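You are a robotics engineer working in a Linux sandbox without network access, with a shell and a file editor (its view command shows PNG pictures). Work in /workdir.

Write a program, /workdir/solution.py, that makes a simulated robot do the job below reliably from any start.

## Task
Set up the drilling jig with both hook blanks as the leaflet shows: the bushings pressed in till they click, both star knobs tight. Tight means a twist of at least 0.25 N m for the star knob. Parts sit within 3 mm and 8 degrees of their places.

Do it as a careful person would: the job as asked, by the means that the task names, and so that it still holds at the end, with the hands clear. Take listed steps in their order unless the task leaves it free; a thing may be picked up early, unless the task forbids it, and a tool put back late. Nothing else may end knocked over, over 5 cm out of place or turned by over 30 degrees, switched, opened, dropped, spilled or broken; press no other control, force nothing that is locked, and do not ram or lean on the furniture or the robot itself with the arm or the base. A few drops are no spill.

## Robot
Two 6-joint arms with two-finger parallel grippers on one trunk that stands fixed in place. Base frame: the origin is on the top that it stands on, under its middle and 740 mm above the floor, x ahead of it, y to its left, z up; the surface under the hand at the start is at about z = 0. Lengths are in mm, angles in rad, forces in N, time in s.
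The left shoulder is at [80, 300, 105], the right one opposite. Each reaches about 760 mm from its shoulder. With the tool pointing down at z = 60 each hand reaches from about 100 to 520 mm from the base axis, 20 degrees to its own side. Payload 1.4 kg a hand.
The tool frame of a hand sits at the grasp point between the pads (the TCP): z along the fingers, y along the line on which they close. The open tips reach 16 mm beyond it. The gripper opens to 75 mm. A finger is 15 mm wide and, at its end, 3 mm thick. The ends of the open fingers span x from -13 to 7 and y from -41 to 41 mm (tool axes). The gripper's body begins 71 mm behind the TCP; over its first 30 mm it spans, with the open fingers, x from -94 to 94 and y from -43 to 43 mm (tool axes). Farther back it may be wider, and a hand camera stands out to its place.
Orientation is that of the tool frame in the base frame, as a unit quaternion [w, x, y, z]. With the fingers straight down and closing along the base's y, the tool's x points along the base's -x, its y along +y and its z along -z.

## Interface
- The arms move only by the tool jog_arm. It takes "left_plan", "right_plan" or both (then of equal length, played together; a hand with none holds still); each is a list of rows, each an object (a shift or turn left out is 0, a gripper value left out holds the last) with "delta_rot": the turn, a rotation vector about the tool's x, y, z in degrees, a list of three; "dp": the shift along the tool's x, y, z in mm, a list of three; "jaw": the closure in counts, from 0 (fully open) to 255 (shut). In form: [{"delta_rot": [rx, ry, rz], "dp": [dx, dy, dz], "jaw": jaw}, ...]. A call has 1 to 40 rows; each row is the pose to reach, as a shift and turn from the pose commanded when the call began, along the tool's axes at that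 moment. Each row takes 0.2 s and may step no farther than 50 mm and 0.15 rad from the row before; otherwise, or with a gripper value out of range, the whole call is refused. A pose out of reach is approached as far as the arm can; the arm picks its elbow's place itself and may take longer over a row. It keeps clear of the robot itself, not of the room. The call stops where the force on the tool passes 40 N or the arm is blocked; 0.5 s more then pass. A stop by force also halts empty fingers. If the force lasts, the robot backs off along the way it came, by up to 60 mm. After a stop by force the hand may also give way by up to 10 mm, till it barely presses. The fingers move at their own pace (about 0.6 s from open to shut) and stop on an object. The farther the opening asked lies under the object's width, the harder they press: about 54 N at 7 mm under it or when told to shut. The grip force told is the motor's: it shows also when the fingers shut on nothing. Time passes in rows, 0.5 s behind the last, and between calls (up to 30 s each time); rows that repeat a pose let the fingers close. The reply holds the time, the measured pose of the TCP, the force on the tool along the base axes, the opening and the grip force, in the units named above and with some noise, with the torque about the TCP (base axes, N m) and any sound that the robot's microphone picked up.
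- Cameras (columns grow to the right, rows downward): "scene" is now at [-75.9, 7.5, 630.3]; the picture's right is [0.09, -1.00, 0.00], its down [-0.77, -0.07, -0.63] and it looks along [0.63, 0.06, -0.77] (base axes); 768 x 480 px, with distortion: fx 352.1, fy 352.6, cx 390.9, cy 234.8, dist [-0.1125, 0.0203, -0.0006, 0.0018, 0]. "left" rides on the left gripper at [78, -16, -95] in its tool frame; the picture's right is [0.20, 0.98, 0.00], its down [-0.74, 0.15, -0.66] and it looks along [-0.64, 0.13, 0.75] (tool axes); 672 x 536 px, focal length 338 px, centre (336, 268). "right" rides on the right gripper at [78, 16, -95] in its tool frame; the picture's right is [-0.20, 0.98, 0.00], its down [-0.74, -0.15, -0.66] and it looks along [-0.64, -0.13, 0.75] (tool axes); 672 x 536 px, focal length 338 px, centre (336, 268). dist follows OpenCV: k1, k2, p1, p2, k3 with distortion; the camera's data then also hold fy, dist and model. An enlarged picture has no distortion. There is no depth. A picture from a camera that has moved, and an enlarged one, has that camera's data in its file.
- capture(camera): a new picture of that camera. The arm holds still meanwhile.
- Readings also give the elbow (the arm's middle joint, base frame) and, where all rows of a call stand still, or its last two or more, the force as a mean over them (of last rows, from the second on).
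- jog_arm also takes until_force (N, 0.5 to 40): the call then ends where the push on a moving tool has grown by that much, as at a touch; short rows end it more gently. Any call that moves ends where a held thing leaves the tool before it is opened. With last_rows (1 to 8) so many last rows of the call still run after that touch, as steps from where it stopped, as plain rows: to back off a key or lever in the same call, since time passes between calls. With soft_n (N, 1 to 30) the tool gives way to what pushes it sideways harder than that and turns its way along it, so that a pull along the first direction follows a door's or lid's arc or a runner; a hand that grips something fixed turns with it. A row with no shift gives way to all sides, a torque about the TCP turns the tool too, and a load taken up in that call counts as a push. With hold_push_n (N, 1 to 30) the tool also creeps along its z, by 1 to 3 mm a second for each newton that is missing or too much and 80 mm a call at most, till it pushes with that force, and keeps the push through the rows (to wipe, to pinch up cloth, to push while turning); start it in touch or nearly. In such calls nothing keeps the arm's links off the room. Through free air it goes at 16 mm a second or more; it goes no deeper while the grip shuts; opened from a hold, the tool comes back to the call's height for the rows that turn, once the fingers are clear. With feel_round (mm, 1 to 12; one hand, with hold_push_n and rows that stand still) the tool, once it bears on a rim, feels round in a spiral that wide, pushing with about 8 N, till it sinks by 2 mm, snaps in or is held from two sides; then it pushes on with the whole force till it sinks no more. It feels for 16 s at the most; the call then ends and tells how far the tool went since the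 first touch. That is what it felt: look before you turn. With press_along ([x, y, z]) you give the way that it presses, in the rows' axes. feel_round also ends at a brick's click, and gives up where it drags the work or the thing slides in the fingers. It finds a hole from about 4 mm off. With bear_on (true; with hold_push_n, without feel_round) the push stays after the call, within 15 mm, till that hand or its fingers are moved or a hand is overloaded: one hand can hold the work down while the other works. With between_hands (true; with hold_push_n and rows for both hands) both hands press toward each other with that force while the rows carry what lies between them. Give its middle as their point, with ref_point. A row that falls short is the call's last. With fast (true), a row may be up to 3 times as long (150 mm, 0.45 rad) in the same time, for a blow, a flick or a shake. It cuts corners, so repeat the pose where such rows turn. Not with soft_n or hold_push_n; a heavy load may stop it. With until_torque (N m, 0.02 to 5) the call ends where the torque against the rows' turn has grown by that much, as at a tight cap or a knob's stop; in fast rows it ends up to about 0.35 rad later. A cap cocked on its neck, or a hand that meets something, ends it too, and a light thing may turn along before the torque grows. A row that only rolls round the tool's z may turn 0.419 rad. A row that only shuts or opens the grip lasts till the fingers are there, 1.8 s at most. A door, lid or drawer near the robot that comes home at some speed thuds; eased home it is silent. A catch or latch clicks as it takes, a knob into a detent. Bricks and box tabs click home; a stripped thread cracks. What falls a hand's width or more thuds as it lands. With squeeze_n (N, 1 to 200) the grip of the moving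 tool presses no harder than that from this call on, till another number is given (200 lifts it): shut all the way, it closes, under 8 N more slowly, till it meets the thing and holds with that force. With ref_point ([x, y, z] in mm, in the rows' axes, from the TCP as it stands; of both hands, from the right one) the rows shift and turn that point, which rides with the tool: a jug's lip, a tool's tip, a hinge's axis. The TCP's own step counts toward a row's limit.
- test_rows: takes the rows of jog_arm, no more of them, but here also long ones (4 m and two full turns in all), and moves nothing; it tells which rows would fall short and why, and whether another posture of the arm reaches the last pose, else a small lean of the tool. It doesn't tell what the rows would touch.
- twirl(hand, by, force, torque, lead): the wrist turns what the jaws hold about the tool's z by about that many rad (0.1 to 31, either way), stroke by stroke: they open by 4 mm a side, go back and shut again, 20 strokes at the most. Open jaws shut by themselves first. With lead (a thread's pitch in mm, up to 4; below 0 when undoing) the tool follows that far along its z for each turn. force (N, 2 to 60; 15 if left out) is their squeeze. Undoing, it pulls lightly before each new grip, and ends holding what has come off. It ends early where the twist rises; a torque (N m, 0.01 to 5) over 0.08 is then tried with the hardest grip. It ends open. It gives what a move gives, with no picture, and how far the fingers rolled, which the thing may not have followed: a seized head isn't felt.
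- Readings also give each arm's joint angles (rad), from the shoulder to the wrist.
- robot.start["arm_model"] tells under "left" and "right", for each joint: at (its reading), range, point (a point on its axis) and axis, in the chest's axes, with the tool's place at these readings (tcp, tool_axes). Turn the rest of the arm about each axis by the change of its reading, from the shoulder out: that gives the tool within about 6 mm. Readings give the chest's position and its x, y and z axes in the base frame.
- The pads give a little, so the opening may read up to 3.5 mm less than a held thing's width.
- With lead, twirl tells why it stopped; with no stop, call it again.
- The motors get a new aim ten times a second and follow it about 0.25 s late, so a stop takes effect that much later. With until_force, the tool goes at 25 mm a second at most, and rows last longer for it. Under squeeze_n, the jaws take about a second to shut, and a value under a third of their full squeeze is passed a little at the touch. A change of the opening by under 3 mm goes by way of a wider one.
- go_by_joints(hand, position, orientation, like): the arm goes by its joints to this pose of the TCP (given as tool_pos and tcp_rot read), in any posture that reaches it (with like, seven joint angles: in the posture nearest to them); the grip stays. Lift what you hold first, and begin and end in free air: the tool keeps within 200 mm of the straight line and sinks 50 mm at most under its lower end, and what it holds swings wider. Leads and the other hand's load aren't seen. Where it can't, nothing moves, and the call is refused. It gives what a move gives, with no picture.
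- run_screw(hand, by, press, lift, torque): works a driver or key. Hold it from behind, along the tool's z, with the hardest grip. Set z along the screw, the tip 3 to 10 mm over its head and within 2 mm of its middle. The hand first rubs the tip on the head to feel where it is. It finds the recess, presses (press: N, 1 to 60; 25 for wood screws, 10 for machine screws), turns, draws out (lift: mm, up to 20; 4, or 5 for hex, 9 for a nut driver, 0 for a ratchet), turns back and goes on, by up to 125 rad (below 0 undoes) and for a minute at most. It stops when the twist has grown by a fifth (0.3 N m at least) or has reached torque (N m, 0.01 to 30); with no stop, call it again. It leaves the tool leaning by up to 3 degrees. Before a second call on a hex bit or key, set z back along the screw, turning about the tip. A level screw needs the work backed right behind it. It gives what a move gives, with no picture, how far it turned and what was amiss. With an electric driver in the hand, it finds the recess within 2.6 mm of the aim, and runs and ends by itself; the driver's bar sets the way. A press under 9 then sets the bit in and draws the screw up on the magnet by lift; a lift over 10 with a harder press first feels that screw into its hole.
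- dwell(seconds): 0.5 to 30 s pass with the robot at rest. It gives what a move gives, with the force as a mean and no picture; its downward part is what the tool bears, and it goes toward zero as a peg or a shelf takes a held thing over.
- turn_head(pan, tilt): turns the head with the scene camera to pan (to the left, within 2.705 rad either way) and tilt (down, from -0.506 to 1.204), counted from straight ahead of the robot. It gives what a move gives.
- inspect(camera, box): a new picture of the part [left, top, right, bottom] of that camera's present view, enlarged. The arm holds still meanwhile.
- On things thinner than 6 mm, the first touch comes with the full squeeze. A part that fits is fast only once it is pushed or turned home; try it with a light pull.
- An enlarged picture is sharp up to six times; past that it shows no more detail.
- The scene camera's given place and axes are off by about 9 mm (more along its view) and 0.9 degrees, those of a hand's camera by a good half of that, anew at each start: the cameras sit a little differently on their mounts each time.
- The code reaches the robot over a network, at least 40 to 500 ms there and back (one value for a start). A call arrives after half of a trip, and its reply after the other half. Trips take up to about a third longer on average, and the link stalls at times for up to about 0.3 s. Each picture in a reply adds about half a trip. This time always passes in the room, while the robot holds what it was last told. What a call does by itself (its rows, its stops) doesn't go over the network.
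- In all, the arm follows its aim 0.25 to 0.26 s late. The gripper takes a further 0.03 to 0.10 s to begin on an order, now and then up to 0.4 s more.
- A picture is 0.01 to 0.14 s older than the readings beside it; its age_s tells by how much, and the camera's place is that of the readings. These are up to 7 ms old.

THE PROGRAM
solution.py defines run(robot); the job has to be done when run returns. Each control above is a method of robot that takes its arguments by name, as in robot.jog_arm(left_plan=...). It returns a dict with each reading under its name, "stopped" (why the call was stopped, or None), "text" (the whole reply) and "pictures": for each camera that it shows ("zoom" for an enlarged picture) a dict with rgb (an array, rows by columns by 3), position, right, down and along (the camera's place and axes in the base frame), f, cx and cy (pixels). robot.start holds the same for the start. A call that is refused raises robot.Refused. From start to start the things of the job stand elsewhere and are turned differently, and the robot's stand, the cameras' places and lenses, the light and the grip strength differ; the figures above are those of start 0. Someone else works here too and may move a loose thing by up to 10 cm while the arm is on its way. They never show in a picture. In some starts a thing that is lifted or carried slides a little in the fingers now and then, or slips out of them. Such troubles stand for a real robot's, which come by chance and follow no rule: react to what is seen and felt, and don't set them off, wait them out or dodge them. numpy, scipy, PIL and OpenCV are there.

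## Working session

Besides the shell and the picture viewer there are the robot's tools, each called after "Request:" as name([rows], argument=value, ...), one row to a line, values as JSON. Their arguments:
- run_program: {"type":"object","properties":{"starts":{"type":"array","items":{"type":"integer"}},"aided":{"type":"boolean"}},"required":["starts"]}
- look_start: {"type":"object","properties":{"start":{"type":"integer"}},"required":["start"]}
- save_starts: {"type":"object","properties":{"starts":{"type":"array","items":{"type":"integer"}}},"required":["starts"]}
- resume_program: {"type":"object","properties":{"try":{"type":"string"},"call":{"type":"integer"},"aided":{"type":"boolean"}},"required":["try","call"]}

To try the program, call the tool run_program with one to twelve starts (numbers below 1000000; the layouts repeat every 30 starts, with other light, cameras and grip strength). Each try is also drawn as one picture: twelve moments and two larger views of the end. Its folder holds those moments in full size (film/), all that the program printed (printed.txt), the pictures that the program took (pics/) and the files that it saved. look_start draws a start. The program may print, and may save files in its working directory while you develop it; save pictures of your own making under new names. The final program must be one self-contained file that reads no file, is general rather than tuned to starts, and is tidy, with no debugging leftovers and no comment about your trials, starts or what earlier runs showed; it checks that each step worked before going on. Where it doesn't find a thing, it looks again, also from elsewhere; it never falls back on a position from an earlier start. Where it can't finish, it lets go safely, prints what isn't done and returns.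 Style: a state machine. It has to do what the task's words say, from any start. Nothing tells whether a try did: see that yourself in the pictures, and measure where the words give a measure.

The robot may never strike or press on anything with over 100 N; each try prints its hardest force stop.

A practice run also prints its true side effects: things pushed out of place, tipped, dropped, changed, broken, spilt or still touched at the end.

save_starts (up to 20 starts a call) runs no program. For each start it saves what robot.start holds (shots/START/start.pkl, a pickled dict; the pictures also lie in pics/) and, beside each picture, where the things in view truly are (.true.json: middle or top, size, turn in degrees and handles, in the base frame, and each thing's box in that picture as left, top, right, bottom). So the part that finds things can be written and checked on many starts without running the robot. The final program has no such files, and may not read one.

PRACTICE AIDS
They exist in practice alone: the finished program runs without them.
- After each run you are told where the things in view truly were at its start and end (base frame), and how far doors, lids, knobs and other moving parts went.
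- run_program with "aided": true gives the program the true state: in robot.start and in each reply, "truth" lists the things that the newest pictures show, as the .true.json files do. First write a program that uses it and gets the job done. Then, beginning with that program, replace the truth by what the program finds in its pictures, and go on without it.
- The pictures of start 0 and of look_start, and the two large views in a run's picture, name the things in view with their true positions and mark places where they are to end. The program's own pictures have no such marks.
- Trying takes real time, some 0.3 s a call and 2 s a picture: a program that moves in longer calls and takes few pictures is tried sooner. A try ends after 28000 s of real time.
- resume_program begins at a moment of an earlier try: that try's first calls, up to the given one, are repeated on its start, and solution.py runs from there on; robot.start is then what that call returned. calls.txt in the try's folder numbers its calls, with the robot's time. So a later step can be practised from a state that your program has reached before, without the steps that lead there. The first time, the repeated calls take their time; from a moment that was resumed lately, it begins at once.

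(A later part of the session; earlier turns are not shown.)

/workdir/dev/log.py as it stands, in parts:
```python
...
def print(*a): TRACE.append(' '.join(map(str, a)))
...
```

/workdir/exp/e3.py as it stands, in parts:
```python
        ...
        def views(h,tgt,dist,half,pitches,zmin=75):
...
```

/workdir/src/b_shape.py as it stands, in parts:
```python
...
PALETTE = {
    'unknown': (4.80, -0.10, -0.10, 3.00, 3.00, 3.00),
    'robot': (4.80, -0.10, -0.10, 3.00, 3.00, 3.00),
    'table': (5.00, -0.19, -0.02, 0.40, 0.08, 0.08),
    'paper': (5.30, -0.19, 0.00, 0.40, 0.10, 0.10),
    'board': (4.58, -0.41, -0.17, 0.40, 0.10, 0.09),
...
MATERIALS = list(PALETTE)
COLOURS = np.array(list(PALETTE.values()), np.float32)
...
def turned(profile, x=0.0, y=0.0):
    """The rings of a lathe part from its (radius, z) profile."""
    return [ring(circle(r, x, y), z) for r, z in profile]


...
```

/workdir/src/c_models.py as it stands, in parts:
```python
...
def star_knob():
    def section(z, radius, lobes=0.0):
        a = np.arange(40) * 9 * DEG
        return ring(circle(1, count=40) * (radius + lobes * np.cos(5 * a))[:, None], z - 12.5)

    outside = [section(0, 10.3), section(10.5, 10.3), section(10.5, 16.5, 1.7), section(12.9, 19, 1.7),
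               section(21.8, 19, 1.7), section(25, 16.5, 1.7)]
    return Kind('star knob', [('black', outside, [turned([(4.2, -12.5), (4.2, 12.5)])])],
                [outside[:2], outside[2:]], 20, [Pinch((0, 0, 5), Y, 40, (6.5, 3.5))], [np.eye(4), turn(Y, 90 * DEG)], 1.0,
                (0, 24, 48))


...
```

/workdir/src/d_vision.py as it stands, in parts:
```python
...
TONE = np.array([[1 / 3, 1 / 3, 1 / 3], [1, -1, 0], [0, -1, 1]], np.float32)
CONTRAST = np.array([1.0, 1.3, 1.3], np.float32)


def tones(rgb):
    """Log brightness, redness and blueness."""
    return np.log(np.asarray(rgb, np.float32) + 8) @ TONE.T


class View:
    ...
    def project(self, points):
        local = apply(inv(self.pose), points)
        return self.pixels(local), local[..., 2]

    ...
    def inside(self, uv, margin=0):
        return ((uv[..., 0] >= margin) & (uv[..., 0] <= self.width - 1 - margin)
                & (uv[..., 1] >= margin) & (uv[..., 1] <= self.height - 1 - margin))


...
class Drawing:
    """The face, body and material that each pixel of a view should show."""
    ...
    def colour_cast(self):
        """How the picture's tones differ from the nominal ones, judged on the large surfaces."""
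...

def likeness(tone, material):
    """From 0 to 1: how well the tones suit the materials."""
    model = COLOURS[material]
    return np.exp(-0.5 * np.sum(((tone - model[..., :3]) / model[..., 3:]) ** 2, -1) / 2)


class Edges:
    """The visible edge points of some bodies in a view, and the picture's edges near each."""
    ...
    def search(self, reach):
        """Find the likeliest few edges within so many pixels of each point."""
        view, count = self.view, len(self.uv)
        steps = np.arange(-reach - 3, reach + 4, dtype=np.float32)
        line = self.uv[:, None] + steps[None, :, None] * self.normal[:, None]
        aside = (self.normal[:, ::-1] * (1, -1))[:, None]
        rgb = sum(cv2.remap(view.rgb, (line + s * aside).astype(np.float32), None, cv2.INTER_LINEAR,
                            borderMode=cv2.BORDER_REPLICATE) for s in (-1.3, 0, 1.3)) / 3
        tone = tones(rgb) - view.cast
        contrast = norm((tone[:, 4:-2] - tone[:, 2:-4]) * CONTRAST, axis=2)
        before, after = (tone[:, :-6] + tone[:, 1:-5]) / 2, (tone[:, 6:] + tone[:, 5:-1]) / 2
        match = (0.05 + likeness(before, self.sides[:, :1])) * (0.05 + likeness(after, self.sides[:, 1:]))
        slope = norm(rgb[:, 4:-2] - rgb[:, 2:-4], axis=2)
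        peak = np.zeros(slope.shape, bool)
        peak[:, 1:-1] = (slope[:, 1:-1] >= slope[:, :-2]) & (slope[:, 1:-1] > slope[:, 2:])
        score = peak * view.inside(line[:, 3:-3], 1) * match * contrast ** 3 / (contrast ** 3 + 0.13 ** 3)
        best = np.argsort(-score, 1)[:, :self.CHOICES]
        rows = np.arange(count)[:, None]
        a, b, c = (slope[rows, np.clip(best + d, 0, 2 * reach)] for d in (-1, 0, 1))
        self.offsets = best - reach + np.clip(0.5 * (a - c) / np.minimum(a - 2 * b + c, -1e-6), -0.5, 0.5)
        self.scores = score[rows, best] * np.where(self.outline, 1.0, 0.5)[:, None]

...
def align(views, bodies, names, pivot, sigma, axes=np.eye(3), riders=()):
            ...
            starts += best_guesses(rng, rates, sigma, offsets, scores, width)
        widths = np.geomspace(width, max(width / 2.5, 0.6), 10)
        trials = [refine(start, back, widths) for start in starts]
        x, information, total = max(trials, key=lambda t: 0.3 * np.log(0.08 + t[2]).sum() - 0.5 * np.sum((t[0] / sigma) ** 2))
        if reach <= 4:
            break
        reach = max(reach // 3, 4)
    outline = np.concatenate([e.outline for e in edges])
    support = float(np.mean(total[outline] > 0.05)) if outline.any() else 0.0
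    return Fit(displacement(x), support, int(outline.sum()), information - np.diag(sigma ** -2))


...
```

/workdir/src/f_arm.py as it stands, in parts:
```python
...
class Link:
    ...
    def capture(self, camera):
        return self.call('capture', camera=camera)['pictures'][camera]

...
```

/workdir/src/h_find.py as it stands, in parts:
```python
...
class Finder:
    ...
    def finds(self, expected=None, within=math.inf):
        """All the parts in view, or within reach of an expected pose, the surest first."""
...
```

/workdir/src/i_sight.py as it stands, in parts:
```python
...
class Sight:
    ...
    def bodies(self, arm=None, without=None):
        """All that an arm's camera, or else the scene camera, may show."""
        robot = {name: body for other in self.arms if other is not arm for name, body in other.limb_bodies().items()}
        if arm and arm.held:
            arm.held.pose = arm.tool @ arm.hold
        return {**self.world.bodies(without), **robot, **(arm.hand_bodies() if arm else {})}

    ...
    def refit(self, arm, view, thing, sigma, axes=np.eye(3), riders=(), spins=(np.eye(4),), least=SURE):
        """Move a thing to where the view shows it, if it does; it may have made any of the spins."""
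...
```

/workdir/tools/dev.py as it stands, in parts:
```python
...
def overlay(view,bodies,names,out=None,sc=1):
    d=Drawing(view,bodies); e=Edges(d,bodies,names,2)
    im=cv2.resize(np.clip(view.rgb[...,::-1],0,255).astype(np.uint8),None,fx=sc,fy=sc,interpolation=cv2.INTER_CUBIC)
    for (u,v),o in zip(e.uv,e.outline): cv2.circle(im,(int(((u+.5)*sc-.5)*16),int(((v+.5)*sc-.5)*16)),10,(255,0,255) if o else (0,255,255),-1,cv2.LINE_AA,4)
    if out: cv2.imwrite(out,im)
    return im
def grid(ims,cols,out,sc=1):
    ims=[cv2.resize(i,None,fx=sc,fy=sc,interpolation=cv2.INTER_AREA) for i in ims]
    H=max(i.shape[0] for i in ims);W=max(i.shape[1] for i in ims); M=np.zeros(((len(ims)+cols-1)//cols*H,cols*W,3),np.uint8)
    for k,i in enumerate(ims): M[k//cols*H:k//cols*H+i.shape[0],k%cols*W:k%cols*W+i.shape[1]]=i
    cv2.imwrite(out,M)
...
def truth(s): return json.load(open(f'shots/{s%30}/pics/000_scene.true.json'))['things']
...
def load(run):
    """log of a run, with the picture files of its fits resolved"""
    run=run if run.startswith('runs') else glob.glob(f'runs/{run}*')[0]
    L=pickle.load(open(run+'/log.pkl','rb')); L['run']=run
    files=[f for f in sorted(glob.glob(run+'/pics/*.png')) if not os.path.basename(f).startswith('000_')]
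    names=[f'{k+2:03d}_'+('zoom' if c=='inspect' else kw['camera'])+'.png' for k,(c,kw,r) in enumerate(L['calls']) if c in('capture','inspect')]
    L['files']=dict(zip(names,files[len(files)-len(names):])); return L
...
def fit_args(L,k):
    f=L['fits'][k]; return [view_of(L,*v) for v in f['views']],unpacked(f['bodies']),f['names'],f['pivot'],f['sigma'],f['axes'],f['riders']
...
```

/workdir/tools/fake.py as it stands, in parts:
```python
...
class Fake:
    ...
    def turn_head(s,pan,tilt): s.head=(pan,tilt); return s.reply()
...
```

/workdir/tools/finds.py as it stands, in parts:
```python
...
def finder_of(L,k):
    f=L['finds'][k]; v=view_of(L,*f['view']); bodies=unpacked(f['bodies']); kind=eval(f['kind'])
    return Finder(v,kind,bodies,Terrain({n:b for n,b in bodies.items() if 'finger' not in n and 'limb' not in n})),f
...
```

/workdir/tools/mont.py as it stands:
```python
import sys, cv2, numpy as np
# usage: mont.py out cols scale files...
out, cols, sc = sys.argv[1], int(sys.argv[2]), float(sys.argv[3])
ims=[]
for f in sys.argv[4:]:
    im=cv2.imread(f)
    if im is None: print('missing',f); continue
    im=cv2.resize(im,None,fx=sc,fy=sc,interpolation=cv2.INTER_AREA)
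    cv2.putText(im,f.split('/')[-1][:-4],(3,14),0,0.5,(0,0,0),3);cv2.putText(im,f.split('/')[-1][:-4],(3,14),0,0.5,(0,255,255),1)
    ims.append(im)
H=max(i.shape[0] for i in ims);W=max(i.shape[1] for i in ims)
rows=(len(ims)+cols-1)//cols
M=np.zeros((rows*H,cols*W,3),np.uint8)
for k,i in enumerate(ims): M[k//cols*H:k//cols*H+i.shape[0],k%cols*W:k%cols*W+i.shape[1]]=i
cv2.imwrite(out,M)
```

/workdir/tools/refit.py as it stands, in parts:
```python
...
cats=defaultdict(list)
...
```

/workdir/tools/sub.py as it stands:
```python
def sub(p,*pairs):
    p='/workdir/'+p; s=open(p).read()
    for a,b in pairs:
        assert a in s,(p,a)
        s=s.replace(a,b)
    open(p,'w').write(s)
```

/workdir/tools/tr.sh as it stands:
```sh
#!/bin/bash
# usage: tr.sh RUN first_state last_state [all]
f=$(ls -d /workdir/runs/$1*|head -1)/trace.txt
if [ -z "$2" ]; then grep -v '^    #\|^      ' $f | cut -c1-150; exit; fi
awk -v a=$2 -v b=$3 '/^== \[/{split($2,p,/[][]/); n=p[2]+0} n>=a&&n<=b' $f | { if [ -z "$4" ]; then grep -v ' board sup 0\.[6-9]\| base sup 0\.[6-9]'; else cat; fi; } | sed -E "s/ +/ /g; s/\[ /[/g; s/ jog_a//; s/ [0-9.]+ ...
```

View /tmp/m.png

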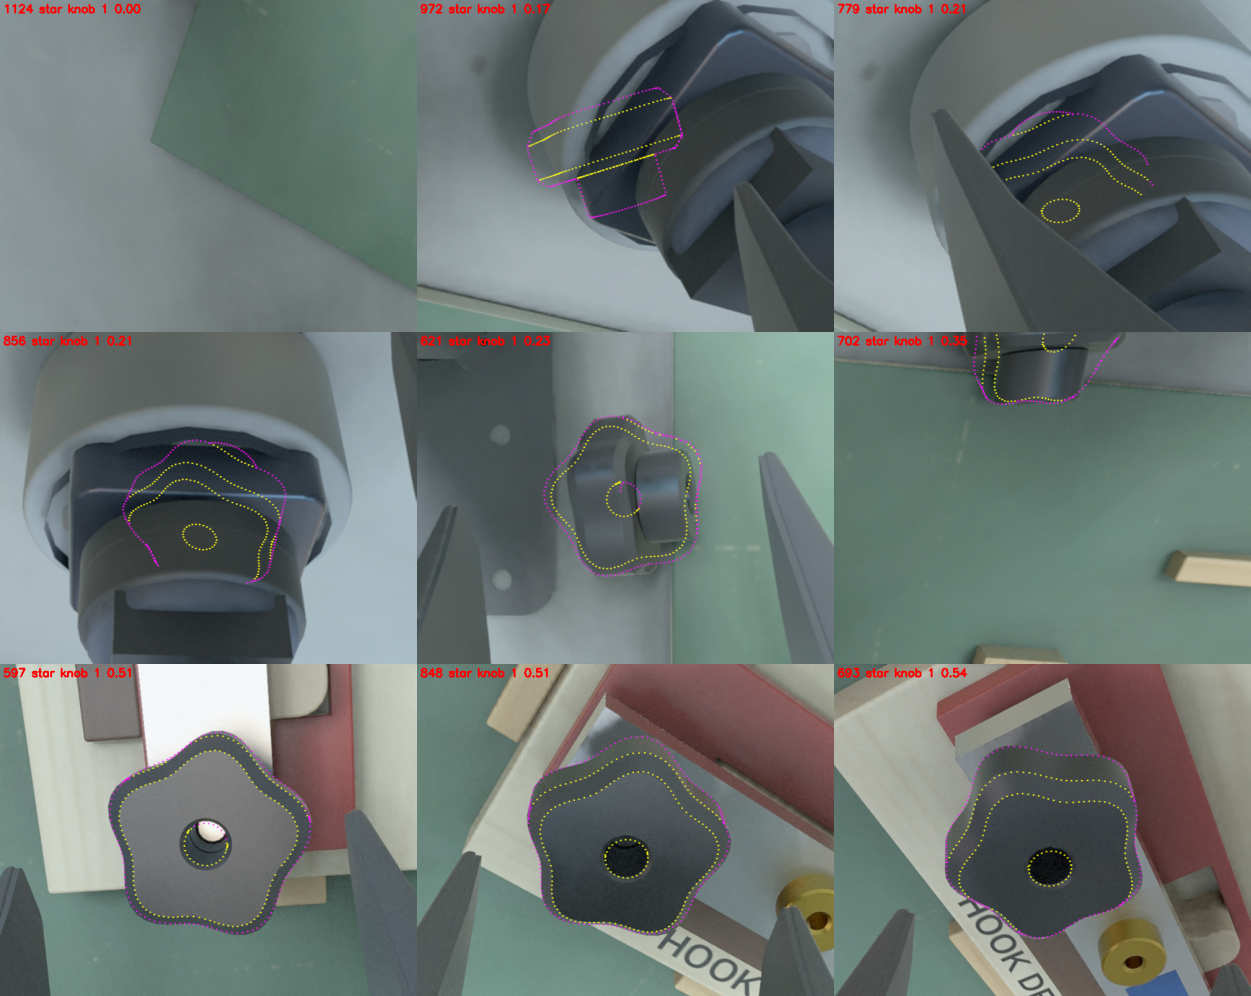

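```bash
cd /workdir; cat > tools/palette.py <<'E'
exec(open('/workdir/tools/refit.py').read().split('for c in sorted(cats)')[0])
rng=np.random.default_rng(0); data=defaultdict(list)
for c in cats:
    its=[(L,k) for L,k in cats[c] if L['fits'][k]['support']>(.3 if 'knob grasp' in c else .5)]
    for i in rng.permutation(len(its))[:14 if 'look' not in c else 40]:
        L,k=its[i]; f=L['fits'][k]; views,bodies,names,*_=fit_args(L,k); v=views[0]
        moved={n:(s,f['move']@T if n in names or n in f['riders'] else T) for n,(s,T) in bodies.items()}
        d=Drawing(v,moved); cast=d.colour_cast(); e=Edges(d,moved,names,5); t=tones(v.rgb)-cast
        for j,s in enumerate((-2.5,2.5)):
            uv=np.round(e.uv+s*e.normal).astype(int); ok=v.inside(uv)&e.outline
            for m in np.unique(e.sides[ok,j]):
                sel=uv[ok&(e.sides[:,j]==m)]; sel=sel[rng.permutation(len(sel))[:40]]; data[MATERIALS[m],'look' if 'look' in c else 'part'].append(t[sel[:,1],sel[:,0]])
for (m,w),x in sorted(data.items()):
    x=np.vstack(x); q=np.percentile(x,[5,25,50,75,95],0)
    print(f'{m:7s}{w} n{len(x):5d}',PALETTE[m],'\n     ',q[:,0],q[:,1],q[:,2])
E
OMP_NUM_THREADS=1 python tools/palette.py
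```

```text
base   look n 3147 (5.15, -0.1, -0.17, 0.5, 0.09, 0.11) 
      [4.21 4.76 5.11 5.28 5.41] [-0.17 -0.1  -0.09 -0.08 -0.04] [-0.23 -0.18 -0.16 -0.15 -0.12]
base   part n 4576 (5.15, -0.1, -0.17, 0.5, 0.09, 0.11) 
      [3.61 4.3  4.72 4.99 5.23] [-0.15 -0.1  -0.09 -0.07  0.04] [-0.24 -0.2  -0.18 -0.16 -0.11]
black  look n   62 (4.0, -0.2, 0.0, 0.5, 0.12, 0.13) 
      [2.47 2.82 3.57 3.88 4.71] [-0.42 -0.32 -0.2  -0.13 -0.05] [-0.22 -0.14 -0.09 -0.06 -0.02]
black  part n 3678 (4.0, -0.2, 0.0, 0.5, 0.12, 0.13) 
      [3.42 3.82 4.07 4.25 4.59] [-0.3  -0.23 -0.2  -0.17 -0.11] [-0.17 -0.1  -0.04 -0.01  0.03]
blank  look n 1322 (4.8, -0.07, -0.21, 0.6, 0.1, 0.14) 
      [3.66 4.19 4.51 4.82 5.18] [-0.08 -0.05 -0.03 -0.    0.14] [-0.26 -0.22 -0.19 -0.15 -0.11]
blank  part n 4799 (4.8, -0.07, -0.21, 0.6, 0.1, 0.14) 
      [3.52 4.29 4.67 4.93 5.21] [-0.12 -0.07 -0.05 -0.03  0.1 ] [-0.29 -0.24 -0.21 -0.19 -0.14]
blue   look n  572 (4.66, -0.55, 0.51, 0.4, 0.2, 0.2) 
      [4.21 4.56 4.69 4.8  5.04] [-0.66 -0.58 -0.49 -0.34 -0.2 ] [0.21 0.34 0.43 0.53 0.56]
blue   part n 2387 (4.66, -0.55, 0.51, 0.4, 0.2, 0.2) 
      [3.48 3.72 4.04 4.37 4.67] [-0.65 -0.58 -0.51 -0.41 -0.31] [0.26 0.38 0.47 0.53 0.58]
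board  look n 3200 (4.58, -0.41, -0.17, 0.4, 0.1, 0.09) 
      [4.01 4.34 4.51 4.62 4.74] [-0.44 -0.41 -0.39 -0.36 -0.19] [-0.22 -0.19 -0.17 -0.15 -0.12]
board  part n 7143 (4.58, -0.41, -0.17, 0.4, 0.1, 0.09) 
      [3.49 4.06 4.37 4.53 4.68] [-0.44 -0.4  -0.37 -0.32 -0.17] [-0.23 -0.19 -0.17 -0.15 -0.11]
brass  look n   28 (4.25, 0.03, -1.0, 0.6, 0.25, 0.35) 
      [3.78 3.83 4.03 4.41 4.81] [-0.18 -0.07 -0.    0.02  0.07] [-1.04 -0.95 -0.7  -0.37 -0.17]
brass  part n 2861 (4.25, 0.03, -1.0, 0.6, 0.25, 0.35) 
      [2.95 3.97 4.37 4.72 5.21] [-0.28 -0.07  0.02  0.1   0.24] [-1.19 -0.88 -0.66 -0.42 -0.14]
cleat  look n 3168 (4.9, 0.0, -0.31, 0.5, 0.11, 0.13) 
      [3.98 4.52 4.86 5.07 5.21] [-0.19 -0.04 -0.    0.01  0.03] [-0.37 -0.32 -0.3  -0.27 -0.19]
cleat  part n  617 (4.9, 0.0, -0.31, 0.5, 0.11, 0.13) 
      [3.16 3.53 4.22 4.66 5.12] [-0.23 -0.05  0.01  0.04  0.11] [-0.43 -0.35 -0.32 -0.28 -0.17]
fence  look n 2192 (4.37, 0.05, -0.2, 0.4, 0.15, 0.13) 
      [3.67 4.01 4.26 4.46 4.6 ] [-0.07 -0.    0.04  0.08  0.23] [-0.25 -0.2  -0.17 -0.13 -0.07]
fence  part n 1343 (4.37, 0.05, -0.2, 0.4, 0.15, 0.13) 
      [3.7  4.02 4.13 4.27 4.47] [-0.1   0.07  0.11  0.15  0.24] [-0.23 -0.19 -0.15 -0.12 -0.06]
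paper  part n  431 (5.3, -0.19, 0.0, 0.4, 0.1, 0.1) 
      [4.27 4.76 5.17 5.31 5.46] [-0.23 -0.2  -0.18 -0.18 -0.15] [-0.07 -0.02 -0.01 -0.    0.01]
red    look n 2430 (4.35, 0.64, -0.07, 0.5, 0.25, 0.15) 
      [3.52 3.98 4.23 4.43 4.69] [0.07 0.36 0.5  0.62 0.74] [-0.2  -0.13 -0.08 -0.05 -0.01]
red    part n 6776 (4.35, 0.64, -0.07, 0.5, 0.25, 0.15) 
      [3.45 3.89 4.16 4.36 4.62] [0.1  0.42 0.55 0.65 0.75] [-0.21 -0.13 -0.09 -0.06 -0.01]
robot  look n    6 (4.8, -0.1, -0.1, 3.0, 3.0, 3.0) 
      [4.51 4.52 4.54 4.6  4.65] [-0.2  -0.2  -0.19 -0.19 -0.19] [-0.03 -0.03 -0.03 -0.03 -0.02]
steel  look n 2181 (4.95, -0.15, -0.07, 0.55, 0.12, 0.13) 
      [3.65 4.43 4.8  5.09 5.48] [-0.25 -0.18 -0.11 -0.03  0.69] [-0.2  -0.13 -0.07 -0.03  0.03]
steel  part n 7272 (4.95, -0.15, -0.07, 0.55, 0.12, 0.13) 
      [3.71 4.34 4.7  4.97 5.56] [-0.23 -0.18 -0.14 -0.09  0.01] [-0.19 -0.08 -0.04 -0.02  0.02]
table  look n 2862 (5.0, -0.19, -0.02, 0.4, 0.08, 0.08) 
      [4.53 4.79 4.92 5.01 5.09] [-0.21 -0.2  -0.19 -0.18 -0.17] [-0.05 -0.03 -0.02 -0.01 -0.  ]
table  part n 3011 (5.0, -0.19, -0.02, 0.4, 0.08, 0.08) 
      [4.07 4.5  4.77 4.97 5.13] [-0.21 -0.19 -0.18 -0.17 -0.1 ] [-0.18 -0.06 -0.03 -0.02 -0.01]
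unknownpart n   66 (4.8, -0.1, -0.1, 3.0, 3.0, 3.0) 
      [5.06 5.16 5.19 5.21 5.22] [-0.21 -0.2  -0.19 -0.19 -0.18] [-0.05 -0.04 -0.04 -0.03 -0.03]
```

```bash
cd /workdir; cp -r src /tmp/src_018; python - <<'E'
exec(open('tools/sub.py').read())
sub('src/d_vision.py',
('''def likeness(tone, material):
    """From 0 to 1: how well the tones suit the materials."""
    model = COLOURS[material]
    return np.exp(-0.5 * np.sum(((tone - model[..., :3]) / model[..., 3:]) ** 2, -1) / 2)
''','''def likeness(tone, material, shade=0.0):
    """From 0 to 1: how well the tones suit the materials, if shadow may take so much off their brightness."""
    model = COLOURS[material]
    miss = tone - model[..., :3]
    miss[..., 0] -= np.clip(miss[..., 0], -shade, 0)
    return np.exp(-0.25 * np.sum((miss / model[..., 3:]) ** 2, -1))
'''),
("match = (0.05 + likeness(before, self.sides[:, :1])) * (0.05 + likeness(after, self.sides[:, 1:]))",
 "match = (0.05 + likeness(before, self.sides[:, :1], SHADE)) * (0.05 + likeness(after, self.sides[:, 1:], SHADE))"),
("CONTRAST = np.array([1.0, 1.3, 1.3], np.float32)\n","CONTRAST = np.array([1.0, 1.3, 1.3], np.float32)\nSHADE = 0.5\n"))
sub('src/c_models.py',("[turned([(4.2, -12.5), (4.2, 12.5)])]","[turned([(4.2, -12.5), (4.2, 11.6), (5.1, 12.5)])]"))
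E
OMP_NUM_THREADS=1 python tools/refit.py knob blank 'bushing held' look
```

```text
blank borne    n 45 old  52  52  58  69  77  85  92 100 | new  66  66  58  84  77  90  95 100 | decoy  23  23  28   4   2  30   2   8 | moved [0.  0.  0.2 0.4 0.  0.  0.  0.1]
blank check    n 14 old  67  67  68  70  72  73  75  83 | new  70  70  73  69  76  77  79  85 | decoy   6   6  36  16   6   4  17  10 | moved [0.  0.  0.2 0.  0.1 0.  0.  0. ]
blank grasp    n 21 old  75  75  77  78  80  82  84  98 | new  74  74  77  78  83  84  83  98 | decoy  32  32   0   6   9   1   3  19 | moved [0.  0.  0.1 0.  0.3 0.  0.1 0. ]
blank held     n 68 old  50  52  61  69  75  81  88  99 | new  75  71  76  73  76  80  90  99 | decoy  39  10   0  27  17  26  24  25 | moved [0.3 2.2 1.9 1.2 0.  0.5 0.1 0. ]
board look     n591 old   0   0  72  77  80  84  89 100 | new   0   0  73  81  81  86  91 100 | decoy   0   0  43  20  82  22  49   0 | moved [0. 0. 0. 0. 0. 0. 0. 0.]
bushing held   n 49 old  57  57  61  68  73  89  92  98 | new  67  67  61  65  78  90  92  98 | decoy   6   6   0   3   7   3   0   0 | moved [0.  0.  0.1 0.2 0.  0.  0.  0.3]
knob borne     n 25 old  79  79  79  84  90  94  96 100 | new  91  91  84  97  89  96  96 100 | decoy   0   0   1  13   3   8   7  11 | moved [0.3 0.3 0.4 0.4 0.  0.1 0.2 0.2]
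knob check     n 18 old   0   0  17  21  35  54  62  82 | new   0   0  19  26  37  67  64  80 | decoy   0   0  30  16   4   9   3   2 | moved [0.  0.  0.2 0.7 1.5 0.8 0.  0. ]
knob grasp     n 32 old  30  30  34  36  38  40  58  72 | new  39  39  39  40  43  51  71  79 | decoy  12  12  17  17  18  17   2  10 | moved [0.1 0.1 0.1 0.1 0.1 0.2 0.3 0.2]
knob held      n 40 old  54  54  58  68  71  75  80  89 | new  54  54  70  68  77  78  79  91 | decoy   2   2  17   9   8   1   7  10 | moved [0.  0.  0.1 0.1 0.1 0.  0.  0. ]
knob wound     n 81 old   6   7   9  13  25  48  57  65 | new   6   3   7  10  55  49  58  68 | decoy   1   6   5   3   3   5   6   1 | moved [1.3 1.1 2.6 2.2 1.4 0.1 0.2 0.1]
```

```bash
cd /workdir; python - <<'E'
exec(open('tools/sub.py').read())
sub('src/d_vision.py',("contrast ** 3 + 0.13 ** 3","contrast ** 3 + 0.1 ** 3"),
("    support = float(np.mean(total[outline] > 0.05)) if outline.any() else 0.0\n","    support = float(max(np.mean(total[outline] > 0.05), np.mean(total > 0.05))) if outline.any() else 0.0\n"))
E
OMP_NUM_THREADS=1 python tools/refit.py knob blank 'bushing held' look 'bar ' 'plate g'
```

```text
bar borne      n 30 old  86  86  93  95  96  97  98  99 | new  91  91  96 100  99  99  99  99 | decoy  21  21  13  19  21  37  22  20 | moved [0. 0. 0. 0. 0. 0. 0. 0.]
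bar check      n  8 old  28  28  28  95  95  95  96  97 | new  28  28  28  98  97  99  98  98 | decoy  35  35  35  23  22  15  19  17 | moved [0.3 0.3 0.3 0.  0.  0.  0.  0. ]
bar grasp      n 11 old  91  91  91  92  94  95  95  97 | new  94  94  94  97  98  98  98  99 | decoy  33  33  33  13  14  15  14  10 | moved [0. 0. 0. 0. 0. 0. 0. 0.]
bar held       n 34 old  92  92  92  95  97  98  98  99 | new  94  94  94  98  98 100 100  99 | decoy  16  16  17  16  36   9  13  10 | moved [0. 0. 0. 0. 0. 0. 0. 0.]
blank borne    n 45 old  52  52  58  69  77  85  92 100 | new  80  80  76  84  78  95  97 100 | decoy  32  32  30  12   7  33   4  11 | moved [0.  0.  0.2 0.4 0.1 0.  0.  0.1]
blank check    n 14 old  67  67  68  70  72  73  75  83 | new  79  79  84  74  80  78  78  85 | decoy  11  11  37  20   9   8  20  12 | moved [0.  0.  0.2 0.  0.1 0.  0.  0. ]
blank grasp    n 21 old  75  75  77  78  80  82  84  98 | new  77  77  80  82  86  87  86  98 | decoy  33  33  18   6   5   3  19  25 | moved [0.  0.  0.1 0.  0.3 0.1 0.2 0. ]
blank held     n 68 old  50  52  61  69  75  81  88  99 | new  83  82  81  81  77  80  91  99 | decoy  46  30   0  26  22  27  24  24 | moved [0.3 2.1 1.9 0.7 0.2 0.4 0.1 0. ]
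board look     n591 old   0   0  72  77  80  84  89 100 | new   0   0  74  83  86  89  93 100 | decoy   0   0  44  19  86  22  55   0 | moved [0. 0. 0. 0. 0. 0. 0. 0.]
bushing held   n 49 old  57  57  61  68  73  89  92  98 | new  67  67  60  72  83  91  92  98 | decoy   0   0   0   1   0   3   0   0 | moved [0.  0.  0.  0.2 0.  0.  0.  0.4]
knob borne     n 25 old  79  79  79  84  90  94  96 100 | new  94  94  85  97  89  96  96 100 | decoy   6   6   4  19   6   7  13  12 | moved [0.2 0.2 0.4 0.4 0.  0.1 0.2 0.2]
knob check     n 18 old   0   0  17  21  35  54  62  82 | new   0   0  27  42  49  63  63  82 | decoy   0   0  44  19   6  11   3   5 | moved [0.  0.  0.1 0.1 1.3 0.2 0.1 0. ]
knob grasp     n 32 old  30  30  34  36  38  40  58  72 | new  63  63  66  63  65  64  72  80 | decoy  14  14  22  15  20  21   7  12 | moved [0.1 0.1 0.1 0.1 0.2 0.3 0.2 0.2]
knob held      n 40 old  54  54  58  68  71  75  80  89 | new  76  76  72  70  78  78  78  89 | decoy   4   4  20  10  13   9   7  13 | moved [0.1 0.1 0.1 0.1 0.1 0.  0.  0.1]
knob wound     n 81 old   6   7   9  13  25  48  57  65 | new  20  21  22  19  35  64  66  72 | decoy   3   6   9   4   7  12   5   3 | moved [1.5 1.  2.3 2.  0.7 0.1 0.1 0.2]
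plate grasp    n  8 old  65  65  65  70  73  74  81  86 | new  81  81  81  85  85  89  94  98 | decoy  10  10  10  10   0  15  15  18 | moved [0.1 0.1 0.1 0.1 0.  0.  0.1 0.1]
```

```bash
cd /workdir; tools/tr.sh 018_start14 | tail -62 | head -30 | cut -c1-120; awk '/^== \[/{p=($0~/right knob/)} p' runs/018_start14/trace.txt | grep '==\|find' | cut -c1-170 | head -70
```

```text
== [60] call 254 t448 CHECK left knob 
   misfit [0.9 9.4]
== [61] call 256 t448 CHOOSE left knob 
== [62] call 256 t448 RUN_DOWN left knob 
 knob left knob 32.20132469929538 False counted 71.40037112658729 seen [10.33 98.45 73.13]
== [63] call 336 t606 RUN_DOWN left knob 
 knob left knob 8.63937979737193 False counted 71.41515493521149 seen [11.3  98.54 70.27]
== [64] call 357 t650 CHOOSE left knob 
== [65] call 357 t650 SEARCH right knob 
== [66] call 361 t661 CHOOSE right knob 
== [67] call 361 t661 APPROACH right knob right lean -38 cost 19.3 final False
approach: the star knob is not where it was seen
== [68] call 364 t668 RECOVER right knob 
== [69] call 366 t675 SURVEY right knob 
== [70] call 370 t680 CHOOSE right knob 
== [71] call 370 t680 SEARCH right knob 
== [72] call 372 t686 CHOOSE right knob 
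== [73] call 372 t686 EXAMINE right knob 
examine: the star knob is not where it was seen
== [74] call 375 t692 RECOVER right knob 
== [75] call 376 t697 SURVEY right knob 
== [76] call 380 t701 CHOOSE right knob 
== [77] call 380 t701 SEARCH right knob 
== [78] call 387 t723 CHOOSE right knob 
== [79] call 387 t723 EXAMINE right knob 
examine: the star knob is not where it was seen
== [80] call 390 t729 RECOVER right knob 
== [81] call 391 t731 SURVEY right knob 
== [82] call 395 t736 CHOOSE right knob 
== [83] call 395 t736 SEARCH right knob 
== [65] call 357 t650 SEARCH right knob 
      find40 360_right.png star knob 1.7s | 0.40 [-142.7 -241.6   19.6] t91 y90
      find41 362_right.png star knob 2.7s | 0.46 [-141.3 -265.9   12.9] t0 y28 | 0.27 [-283.4 -259.7   20. ] t100 y7
== [66] call 361 t661 CHOOSE right knob 
== [67] call 361 t661 APPROACH right knob right lean -38 cost 19.3 final False
      find42 364_right.png star knob 1.7s | 0.17 [-139.8 -263.7   23.9] t19 y32
      find43 365_zoom.png star knob 2.5s | 0.27 [-139.3 -265.5   28.8] t131 y20
== [68] call 364 t668 RECOVER right knob 
== [69] call 366 t675 SURVEY right knob 
      find44 369_zoom.png star knob 1.5s
      find45 370_zoom.png star knob 0.0s
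      find46 371_zoom.png star knob 0.0s
== [70] call 370 t680 CHOOSE right knob 
== [71] call 370 t680 SEARCH right knob 
      find47 373_right.png star knob 1.8s | 0.45 [-141.6 -238.6   29.8] t93 y91
== [72] call 372 t686 CHOOSE right knob 
== [73] call 372 t686 EXAMINE right knob 
      find48 375_right.png star knob 1.7s | 0.38 [-144.1 -266.8   17.7] t17 y42
      find49 376_zoom.png star knob 1.9s | 0.29 [-141.  -268.    26.8] t130 y20
== [74] call 375 t692 RECOVER right knob 
== [75] call 376 t697 SURVEY right knob 
      find50 379_zoom.png star knob 1.5s
      find51 380_zoom.png star knob 0.0s
      find52 381_zoom.png star knob 0.0s
== [76] call 380 t701 CHOOSE right knob 
== [77] call 380 t701 SEARCH right knob 
      find53 383_right.png star knob 0.0s
      find54 385_right.png star knob 2.7s | 0.47 [-130.2 -262.5   33.4] t120 y25 | 0.32 [-293.7 -263.3   18.2] t78 y-19
      find55 388_right.png star knob 1.7s | 0.75 [-260.    65.9   65.2] t16 y0
== [78] call 387 t723 CHOOSE right knob 
== [79] call 387 t723 EXAMINE right knob 
      find56 390_right.png star knob 0.0s
      find57 391_zoom.png star knob 0.0s
== [80] call 390 t729 RECOVER right knob 
== [81] call 391 t731 SURVEY right knob 
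      find58 394_zoom.png star knob 1.4s
      find59 395_zoom.png star knob 0.0s
      find60 396_zoom.png star knob 0.0s
== [82] call 395 t736 CHOOSE right knob 
== [83] call 395 t736 SEARCH right knob 
      find61 398_right.png star knob 0.0s
      find62 400_right.png star knob 2.7s | 0.53 [-129.8 -262.5   33.3] t123 y24 | 0.24 [-287.  -263.7   20.2] t78 y-85
      find63 403_right.png star knob 1.7s | 0.77 [-259.9   66.    65. ] t18 y0
== [84] call 402 t758 CHOOSE right knob 
== [85] call 402 t758 EXAMINE right knob 
      find64 405_right.png star knob 0.0s
      find65 406_zoom.png star knob 0.0s
== [86] call 405 t763 RECOVER right knob 
== [87] call 406 t765 SURVEY right knob 
      find66 409_zoom.png star knob 1.5s
      find67 410_zoom.png star knob 0.0s
      find68 411_zoom.png star knob 0.0s
== [88] call 410 t770 CHOOSE right knob 
== [89] call 410 t770 SEARCH right knob 
      find69 413_right.png star knob 0.0s
      find70 415_right.png star knob 2.7s | 0.32 [-289.4 -263.8   19.2] t78 y-8 | 0.31 [-140.6 -262.    26.2] t163 y177
      find71 418_right.png star knob 1.6s | 0.71 [-250.7   58.8   75.1] t133 y42
== [90] call 417 t792 CHOOSE right knob 
== [91] call 417 t792 EXAMINE right knob 
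== [92] call 418 t798 RECOVER right knob 
== [93] call 419 t799 SURVEY right knob 
      find72 422_zoom.png star knob 1.5s
      find73 423_zoom.png star knob 0.0s
      find74 424_zoom.png star knob 0.0s
== [94] call 423 t805 CHOOSE right knob 
== [95] call 423 t805 EXAMINE right knob 
      find75 426_right.png star knob 2.9s | 0.18 [-252.2   44.3   37.3] t119 y107
      find76 427_zoom.png star knob 0.0s
== [96] call 426 t814 RECOVER right knob 
== [97] call 427 t818 SURVEY right knob 
```

```bash
cd /workdir; cat > /tmp/a.py <<'E'
exec(open('/workdir/tools/finds.py').read().split("if __name__")[0])
L=load('018_start14'); ims=[]
for k in (42,43,55):
    F,f=finder_of(L,k); v=F.view
    a=overlay(v,F.bodies,[n for n in F.bodies if 'pedestal' in n or n in('post','board')]); ims.append(np.clip(255*(a/255.)**.7,0,255).astype(np.uint8))
    c=cv2.cvtColor(((F.clues+1)*127).astype(np.uint8),cv2.COLOR_GRAY2BGR); c[~F.open]=(120,40,40); ims.append(c)
    print(k,{n:T[:3,3].round() for n,(s,T) in F.bodies.items() if 'pedestal' in n or n=='post'})
grid(ims[::2]+ims[1::2],3,'/tmp/m.png',.65)
E
python /tmp/a.py
```

```text
42 {'post': array([-245.,  110.,    0.]), 'left pedestal': array([-181.,  409.,  105.]), 'right pedestal': array([-189., -191.,  105.])}
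43 {'post': array([-245.,  110.,    0.]), 'left pedestal': array([-181.,  409.,  105.]), 'right pedestal': array([-189., -191.,  105.])}
55 {'post': array([-245.,  110.,    0.]), 'left pedestal': array([-181.,  409.,  105.]), 'right pedestal': array([-189., -191.,  105.])}
```

View /tmp/m.png

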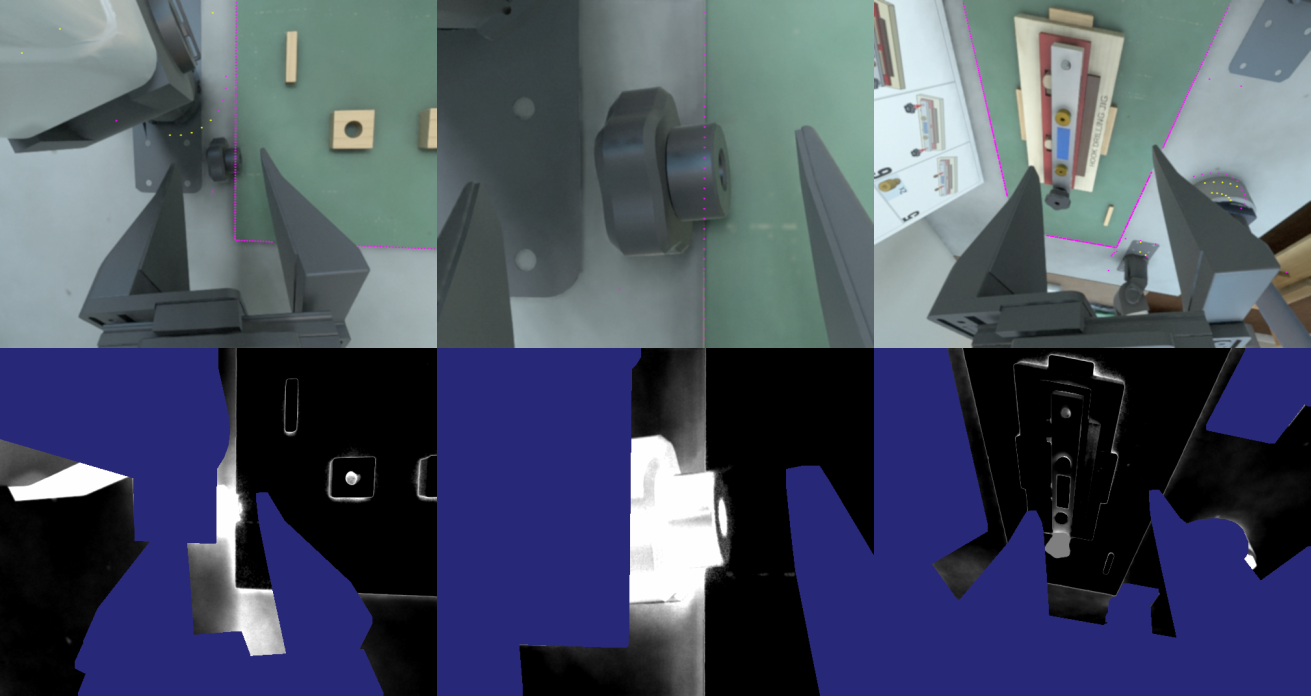

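```bash
cd /workdir; cat > /tmp/a.py <<'E'
exec(open('/workdir/tools/finds.py').read().split("if __name__")[0])
def top(v,c,z=3,half=(110,150),s=2.5):
    ys,xs=np.meshgrid(np.arange(half[1],-half[1],-1/s),np.arange(half[0],-half[0],-1/s))
    P=np.stack([xs+c[0],ys+c[1],xs*0+z],-1); uv,d=v.project(P); uv[d<0]=-1
    im=cv2.remap(v.rgb[...,::-1].copy(),uv.astype(np.float32),None,cv2.INTER_LINEAR); im=np.clip(255*(im/255)**.7,0,255).astype(np.uint8)
    for x in range(-100,101,20): cv2.putText(im,str(x),(0,int((half[0]-x)*s)+4),0,.35,(0,0,255)); im[int((half[0]-x)*s),::6]=(0,0,255)
    for y in range(-140,141,20): cv2.putText(im,str(y),(int((half[1]-y)*s)-10,10),0,.35,(0,0,255)); im[::6,int((half[1]-y)*s)]=(0,0,255)
    return im
L=load('018_start14'); ims=[]
for k in (41,42,53,55):
    F,f=finder_of(L,k); ims.append(top(F.view,F.bodies['right pedestal'][1][:3,3],s=2.1))
grid(ims,2,'/tmp/m.png',1)
print([ (o['name'],o['centre'],o.get('tilt'),o['yaw']) for o in truth(14) if 'knob' in o['name'] or 'board' in o['name']])
E
python /tmp/a.py
```

```text
[('star knob', [248.0, -385.0, 24.0], 0, 179.0), ('jig build board', [258.0, -102.0, 11.0], 0, -90.0)]
```

View /tmp/m.png

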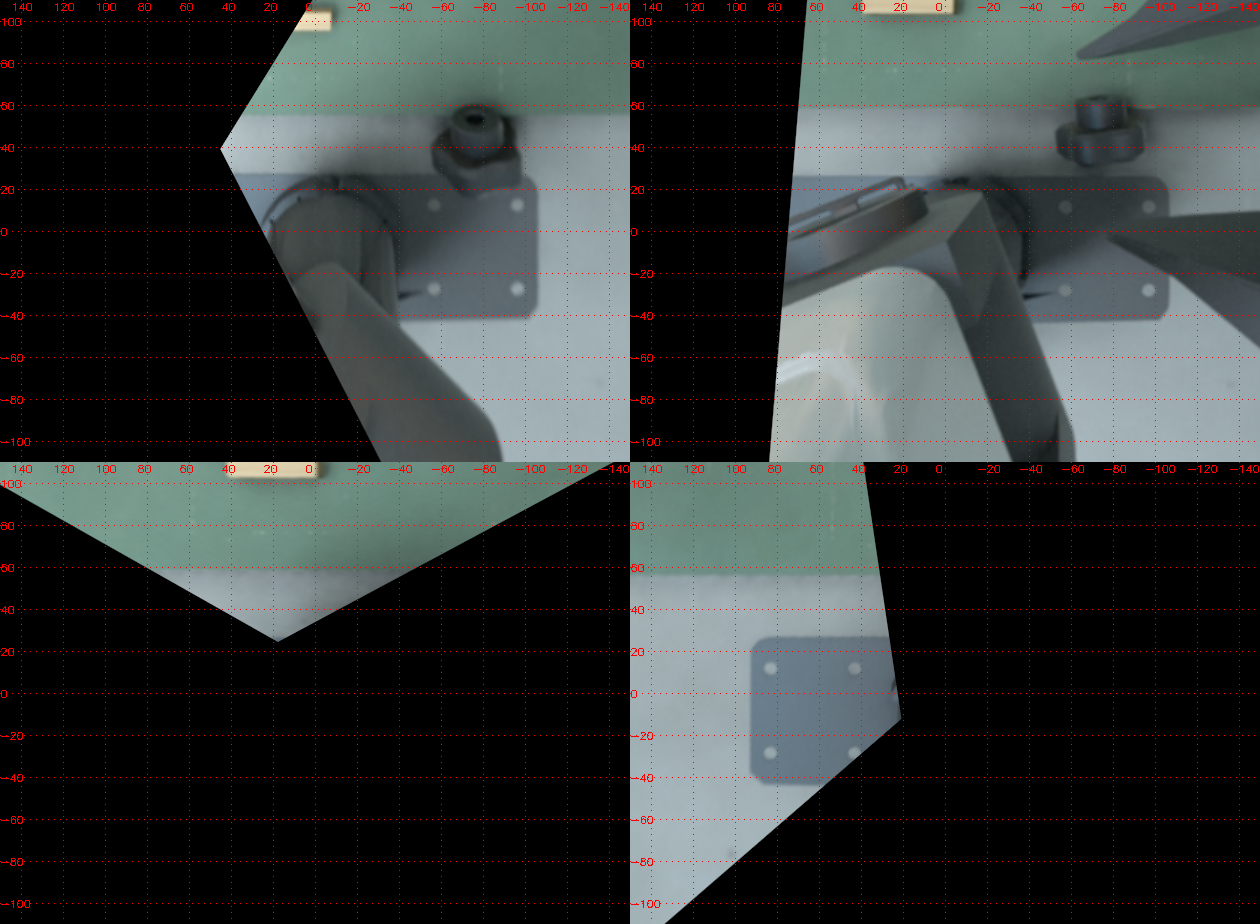

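```bash
cd /workdir; python - <<'E'
exec(open('/workdir/tools/dev.py').read())
ims=[]
for r in ('018_start14','018_start4','018_start13','018_start0'):
    L=load(r); k=[k for k in L['files'] if 'zoom' in k][0]; ims.append(cv2.imread(L['files'][k]))
grid(ims,2,'/tmp/m.png',.9)
E
```

```text
(no output)
```

View /tmp/m.png

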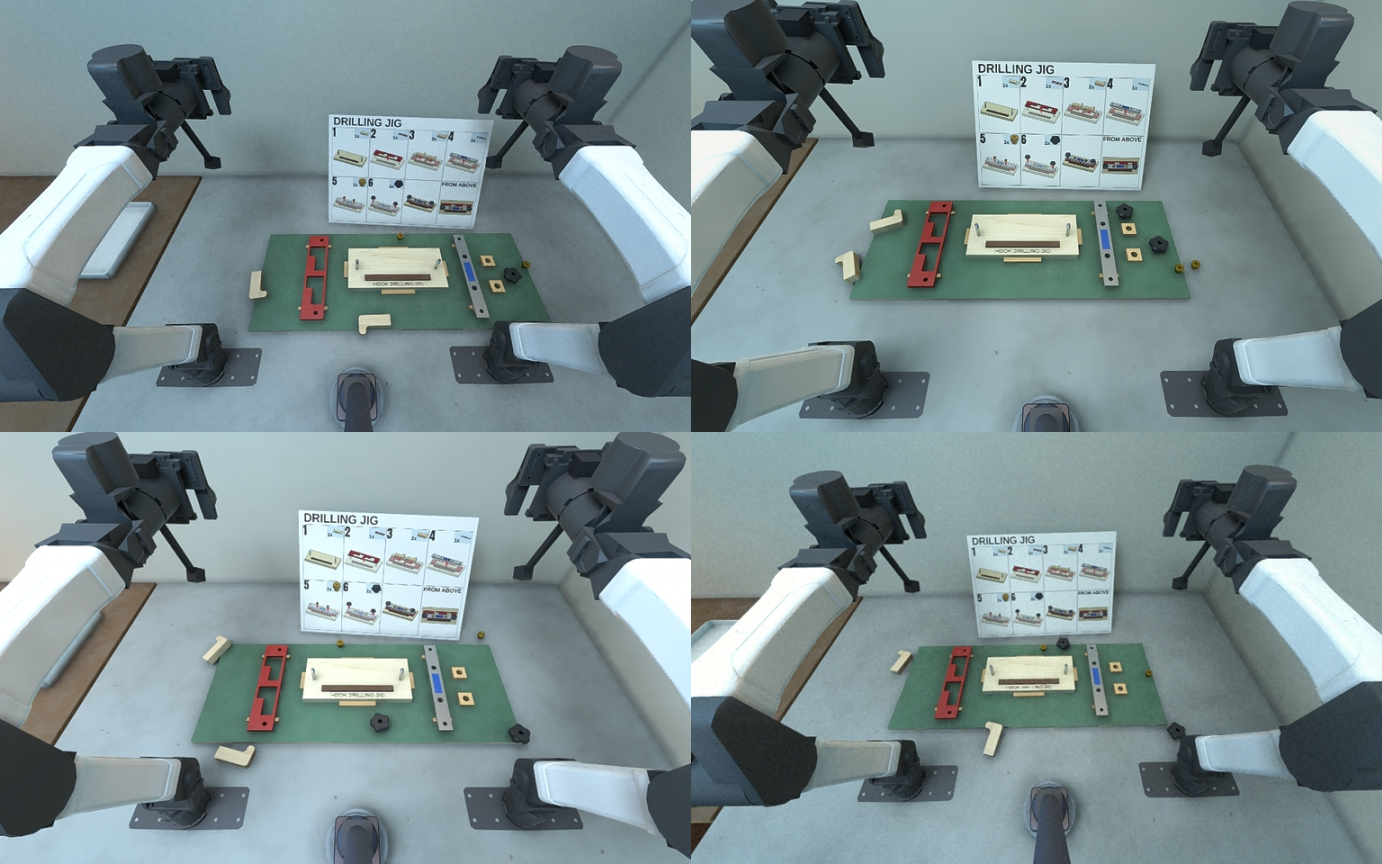

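```bash
cd /workdir; cp solution.py /tmp/solution_018.py; cat > solution.py <<'E'
def run(robot):
    for pan, tilt in ((0, -0.5), (1.3, -0.3), (-1.3, -0.3), (2.6, 0.2), (-2.6, 0.2), (0, 0.1)):
        robot.turn_head(pan=pan, tilt=tilt)
        robot.capture(camera='scene')
E
```

```text
(no output)
```

Request:
run_program(starts=[14])

```text
start 14: the program ran to its end; ended at 21 s after 12 calls; force stops 0; side effects: none; picture: runs/019_start14/film.png
truly, at the start (base frame, mm): red nest plate middle [258.0, 98.0, 23.0], turned 0.0 degrees; guide bar middle [258.0, -282.0, 24.0], turned 0.0 degrees; hook blank middle [134.0, -41.0, 21.0], turned 92.0 degrees; hook blank middle [229.0, 231.0, 21.0], turned -172.0 degrees; drill bushing middle [279.0, -434.0, 20.0], turned -104.0 degrees; drill bushing middle [369.0, -124.0, 20.0], turned 80.0 degrees; star knob middle [248.0, -385.0, 24.0], turned 179.0 degrees; jig base middle [273.0, -102.0, 41.0], turned -90.0 degrees; jig build board middle [258.0, -102.0, 11.0], turned -90.0 degrees
truly, at the end (base frame, mm): red nest plate middle [258.0, 98.0, 23.0], turned 0.0 degrees; guide bar middle [258.0, -282.0, 24.0], turned 0.0 degrees; drill bushing middle [279.0, -434.0, 20.0], turned -104.0 degrees; star knob middle [248.0, -385.0, 24.0], turned 179.0 degrees; jig build board middle [258.0, -102.0, 11.0], turned -90.0 degrees
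```

```bash
cd /workdir; cp /tmp/solution_018.py solution.py; ls runs/019_start14/pics; python tools/mont.py /tmp/m.png 3 .55 $(ls runs/019_start14/pics/*scene.png | tail -6); mv runs/019_start14 runs/x019_start14
```

```text
000_left.json
000_left.png
000_right.json
000_right.png
000_scene.json
000_scene.png
002_scene.json
002_scene.png
004_scene.json
004_scene.png
006_scene.json
006_scene.png
008_scene.json
008_scene.png
010_scene.json
010_scene.png
012_scene.json
012_scene.png
```

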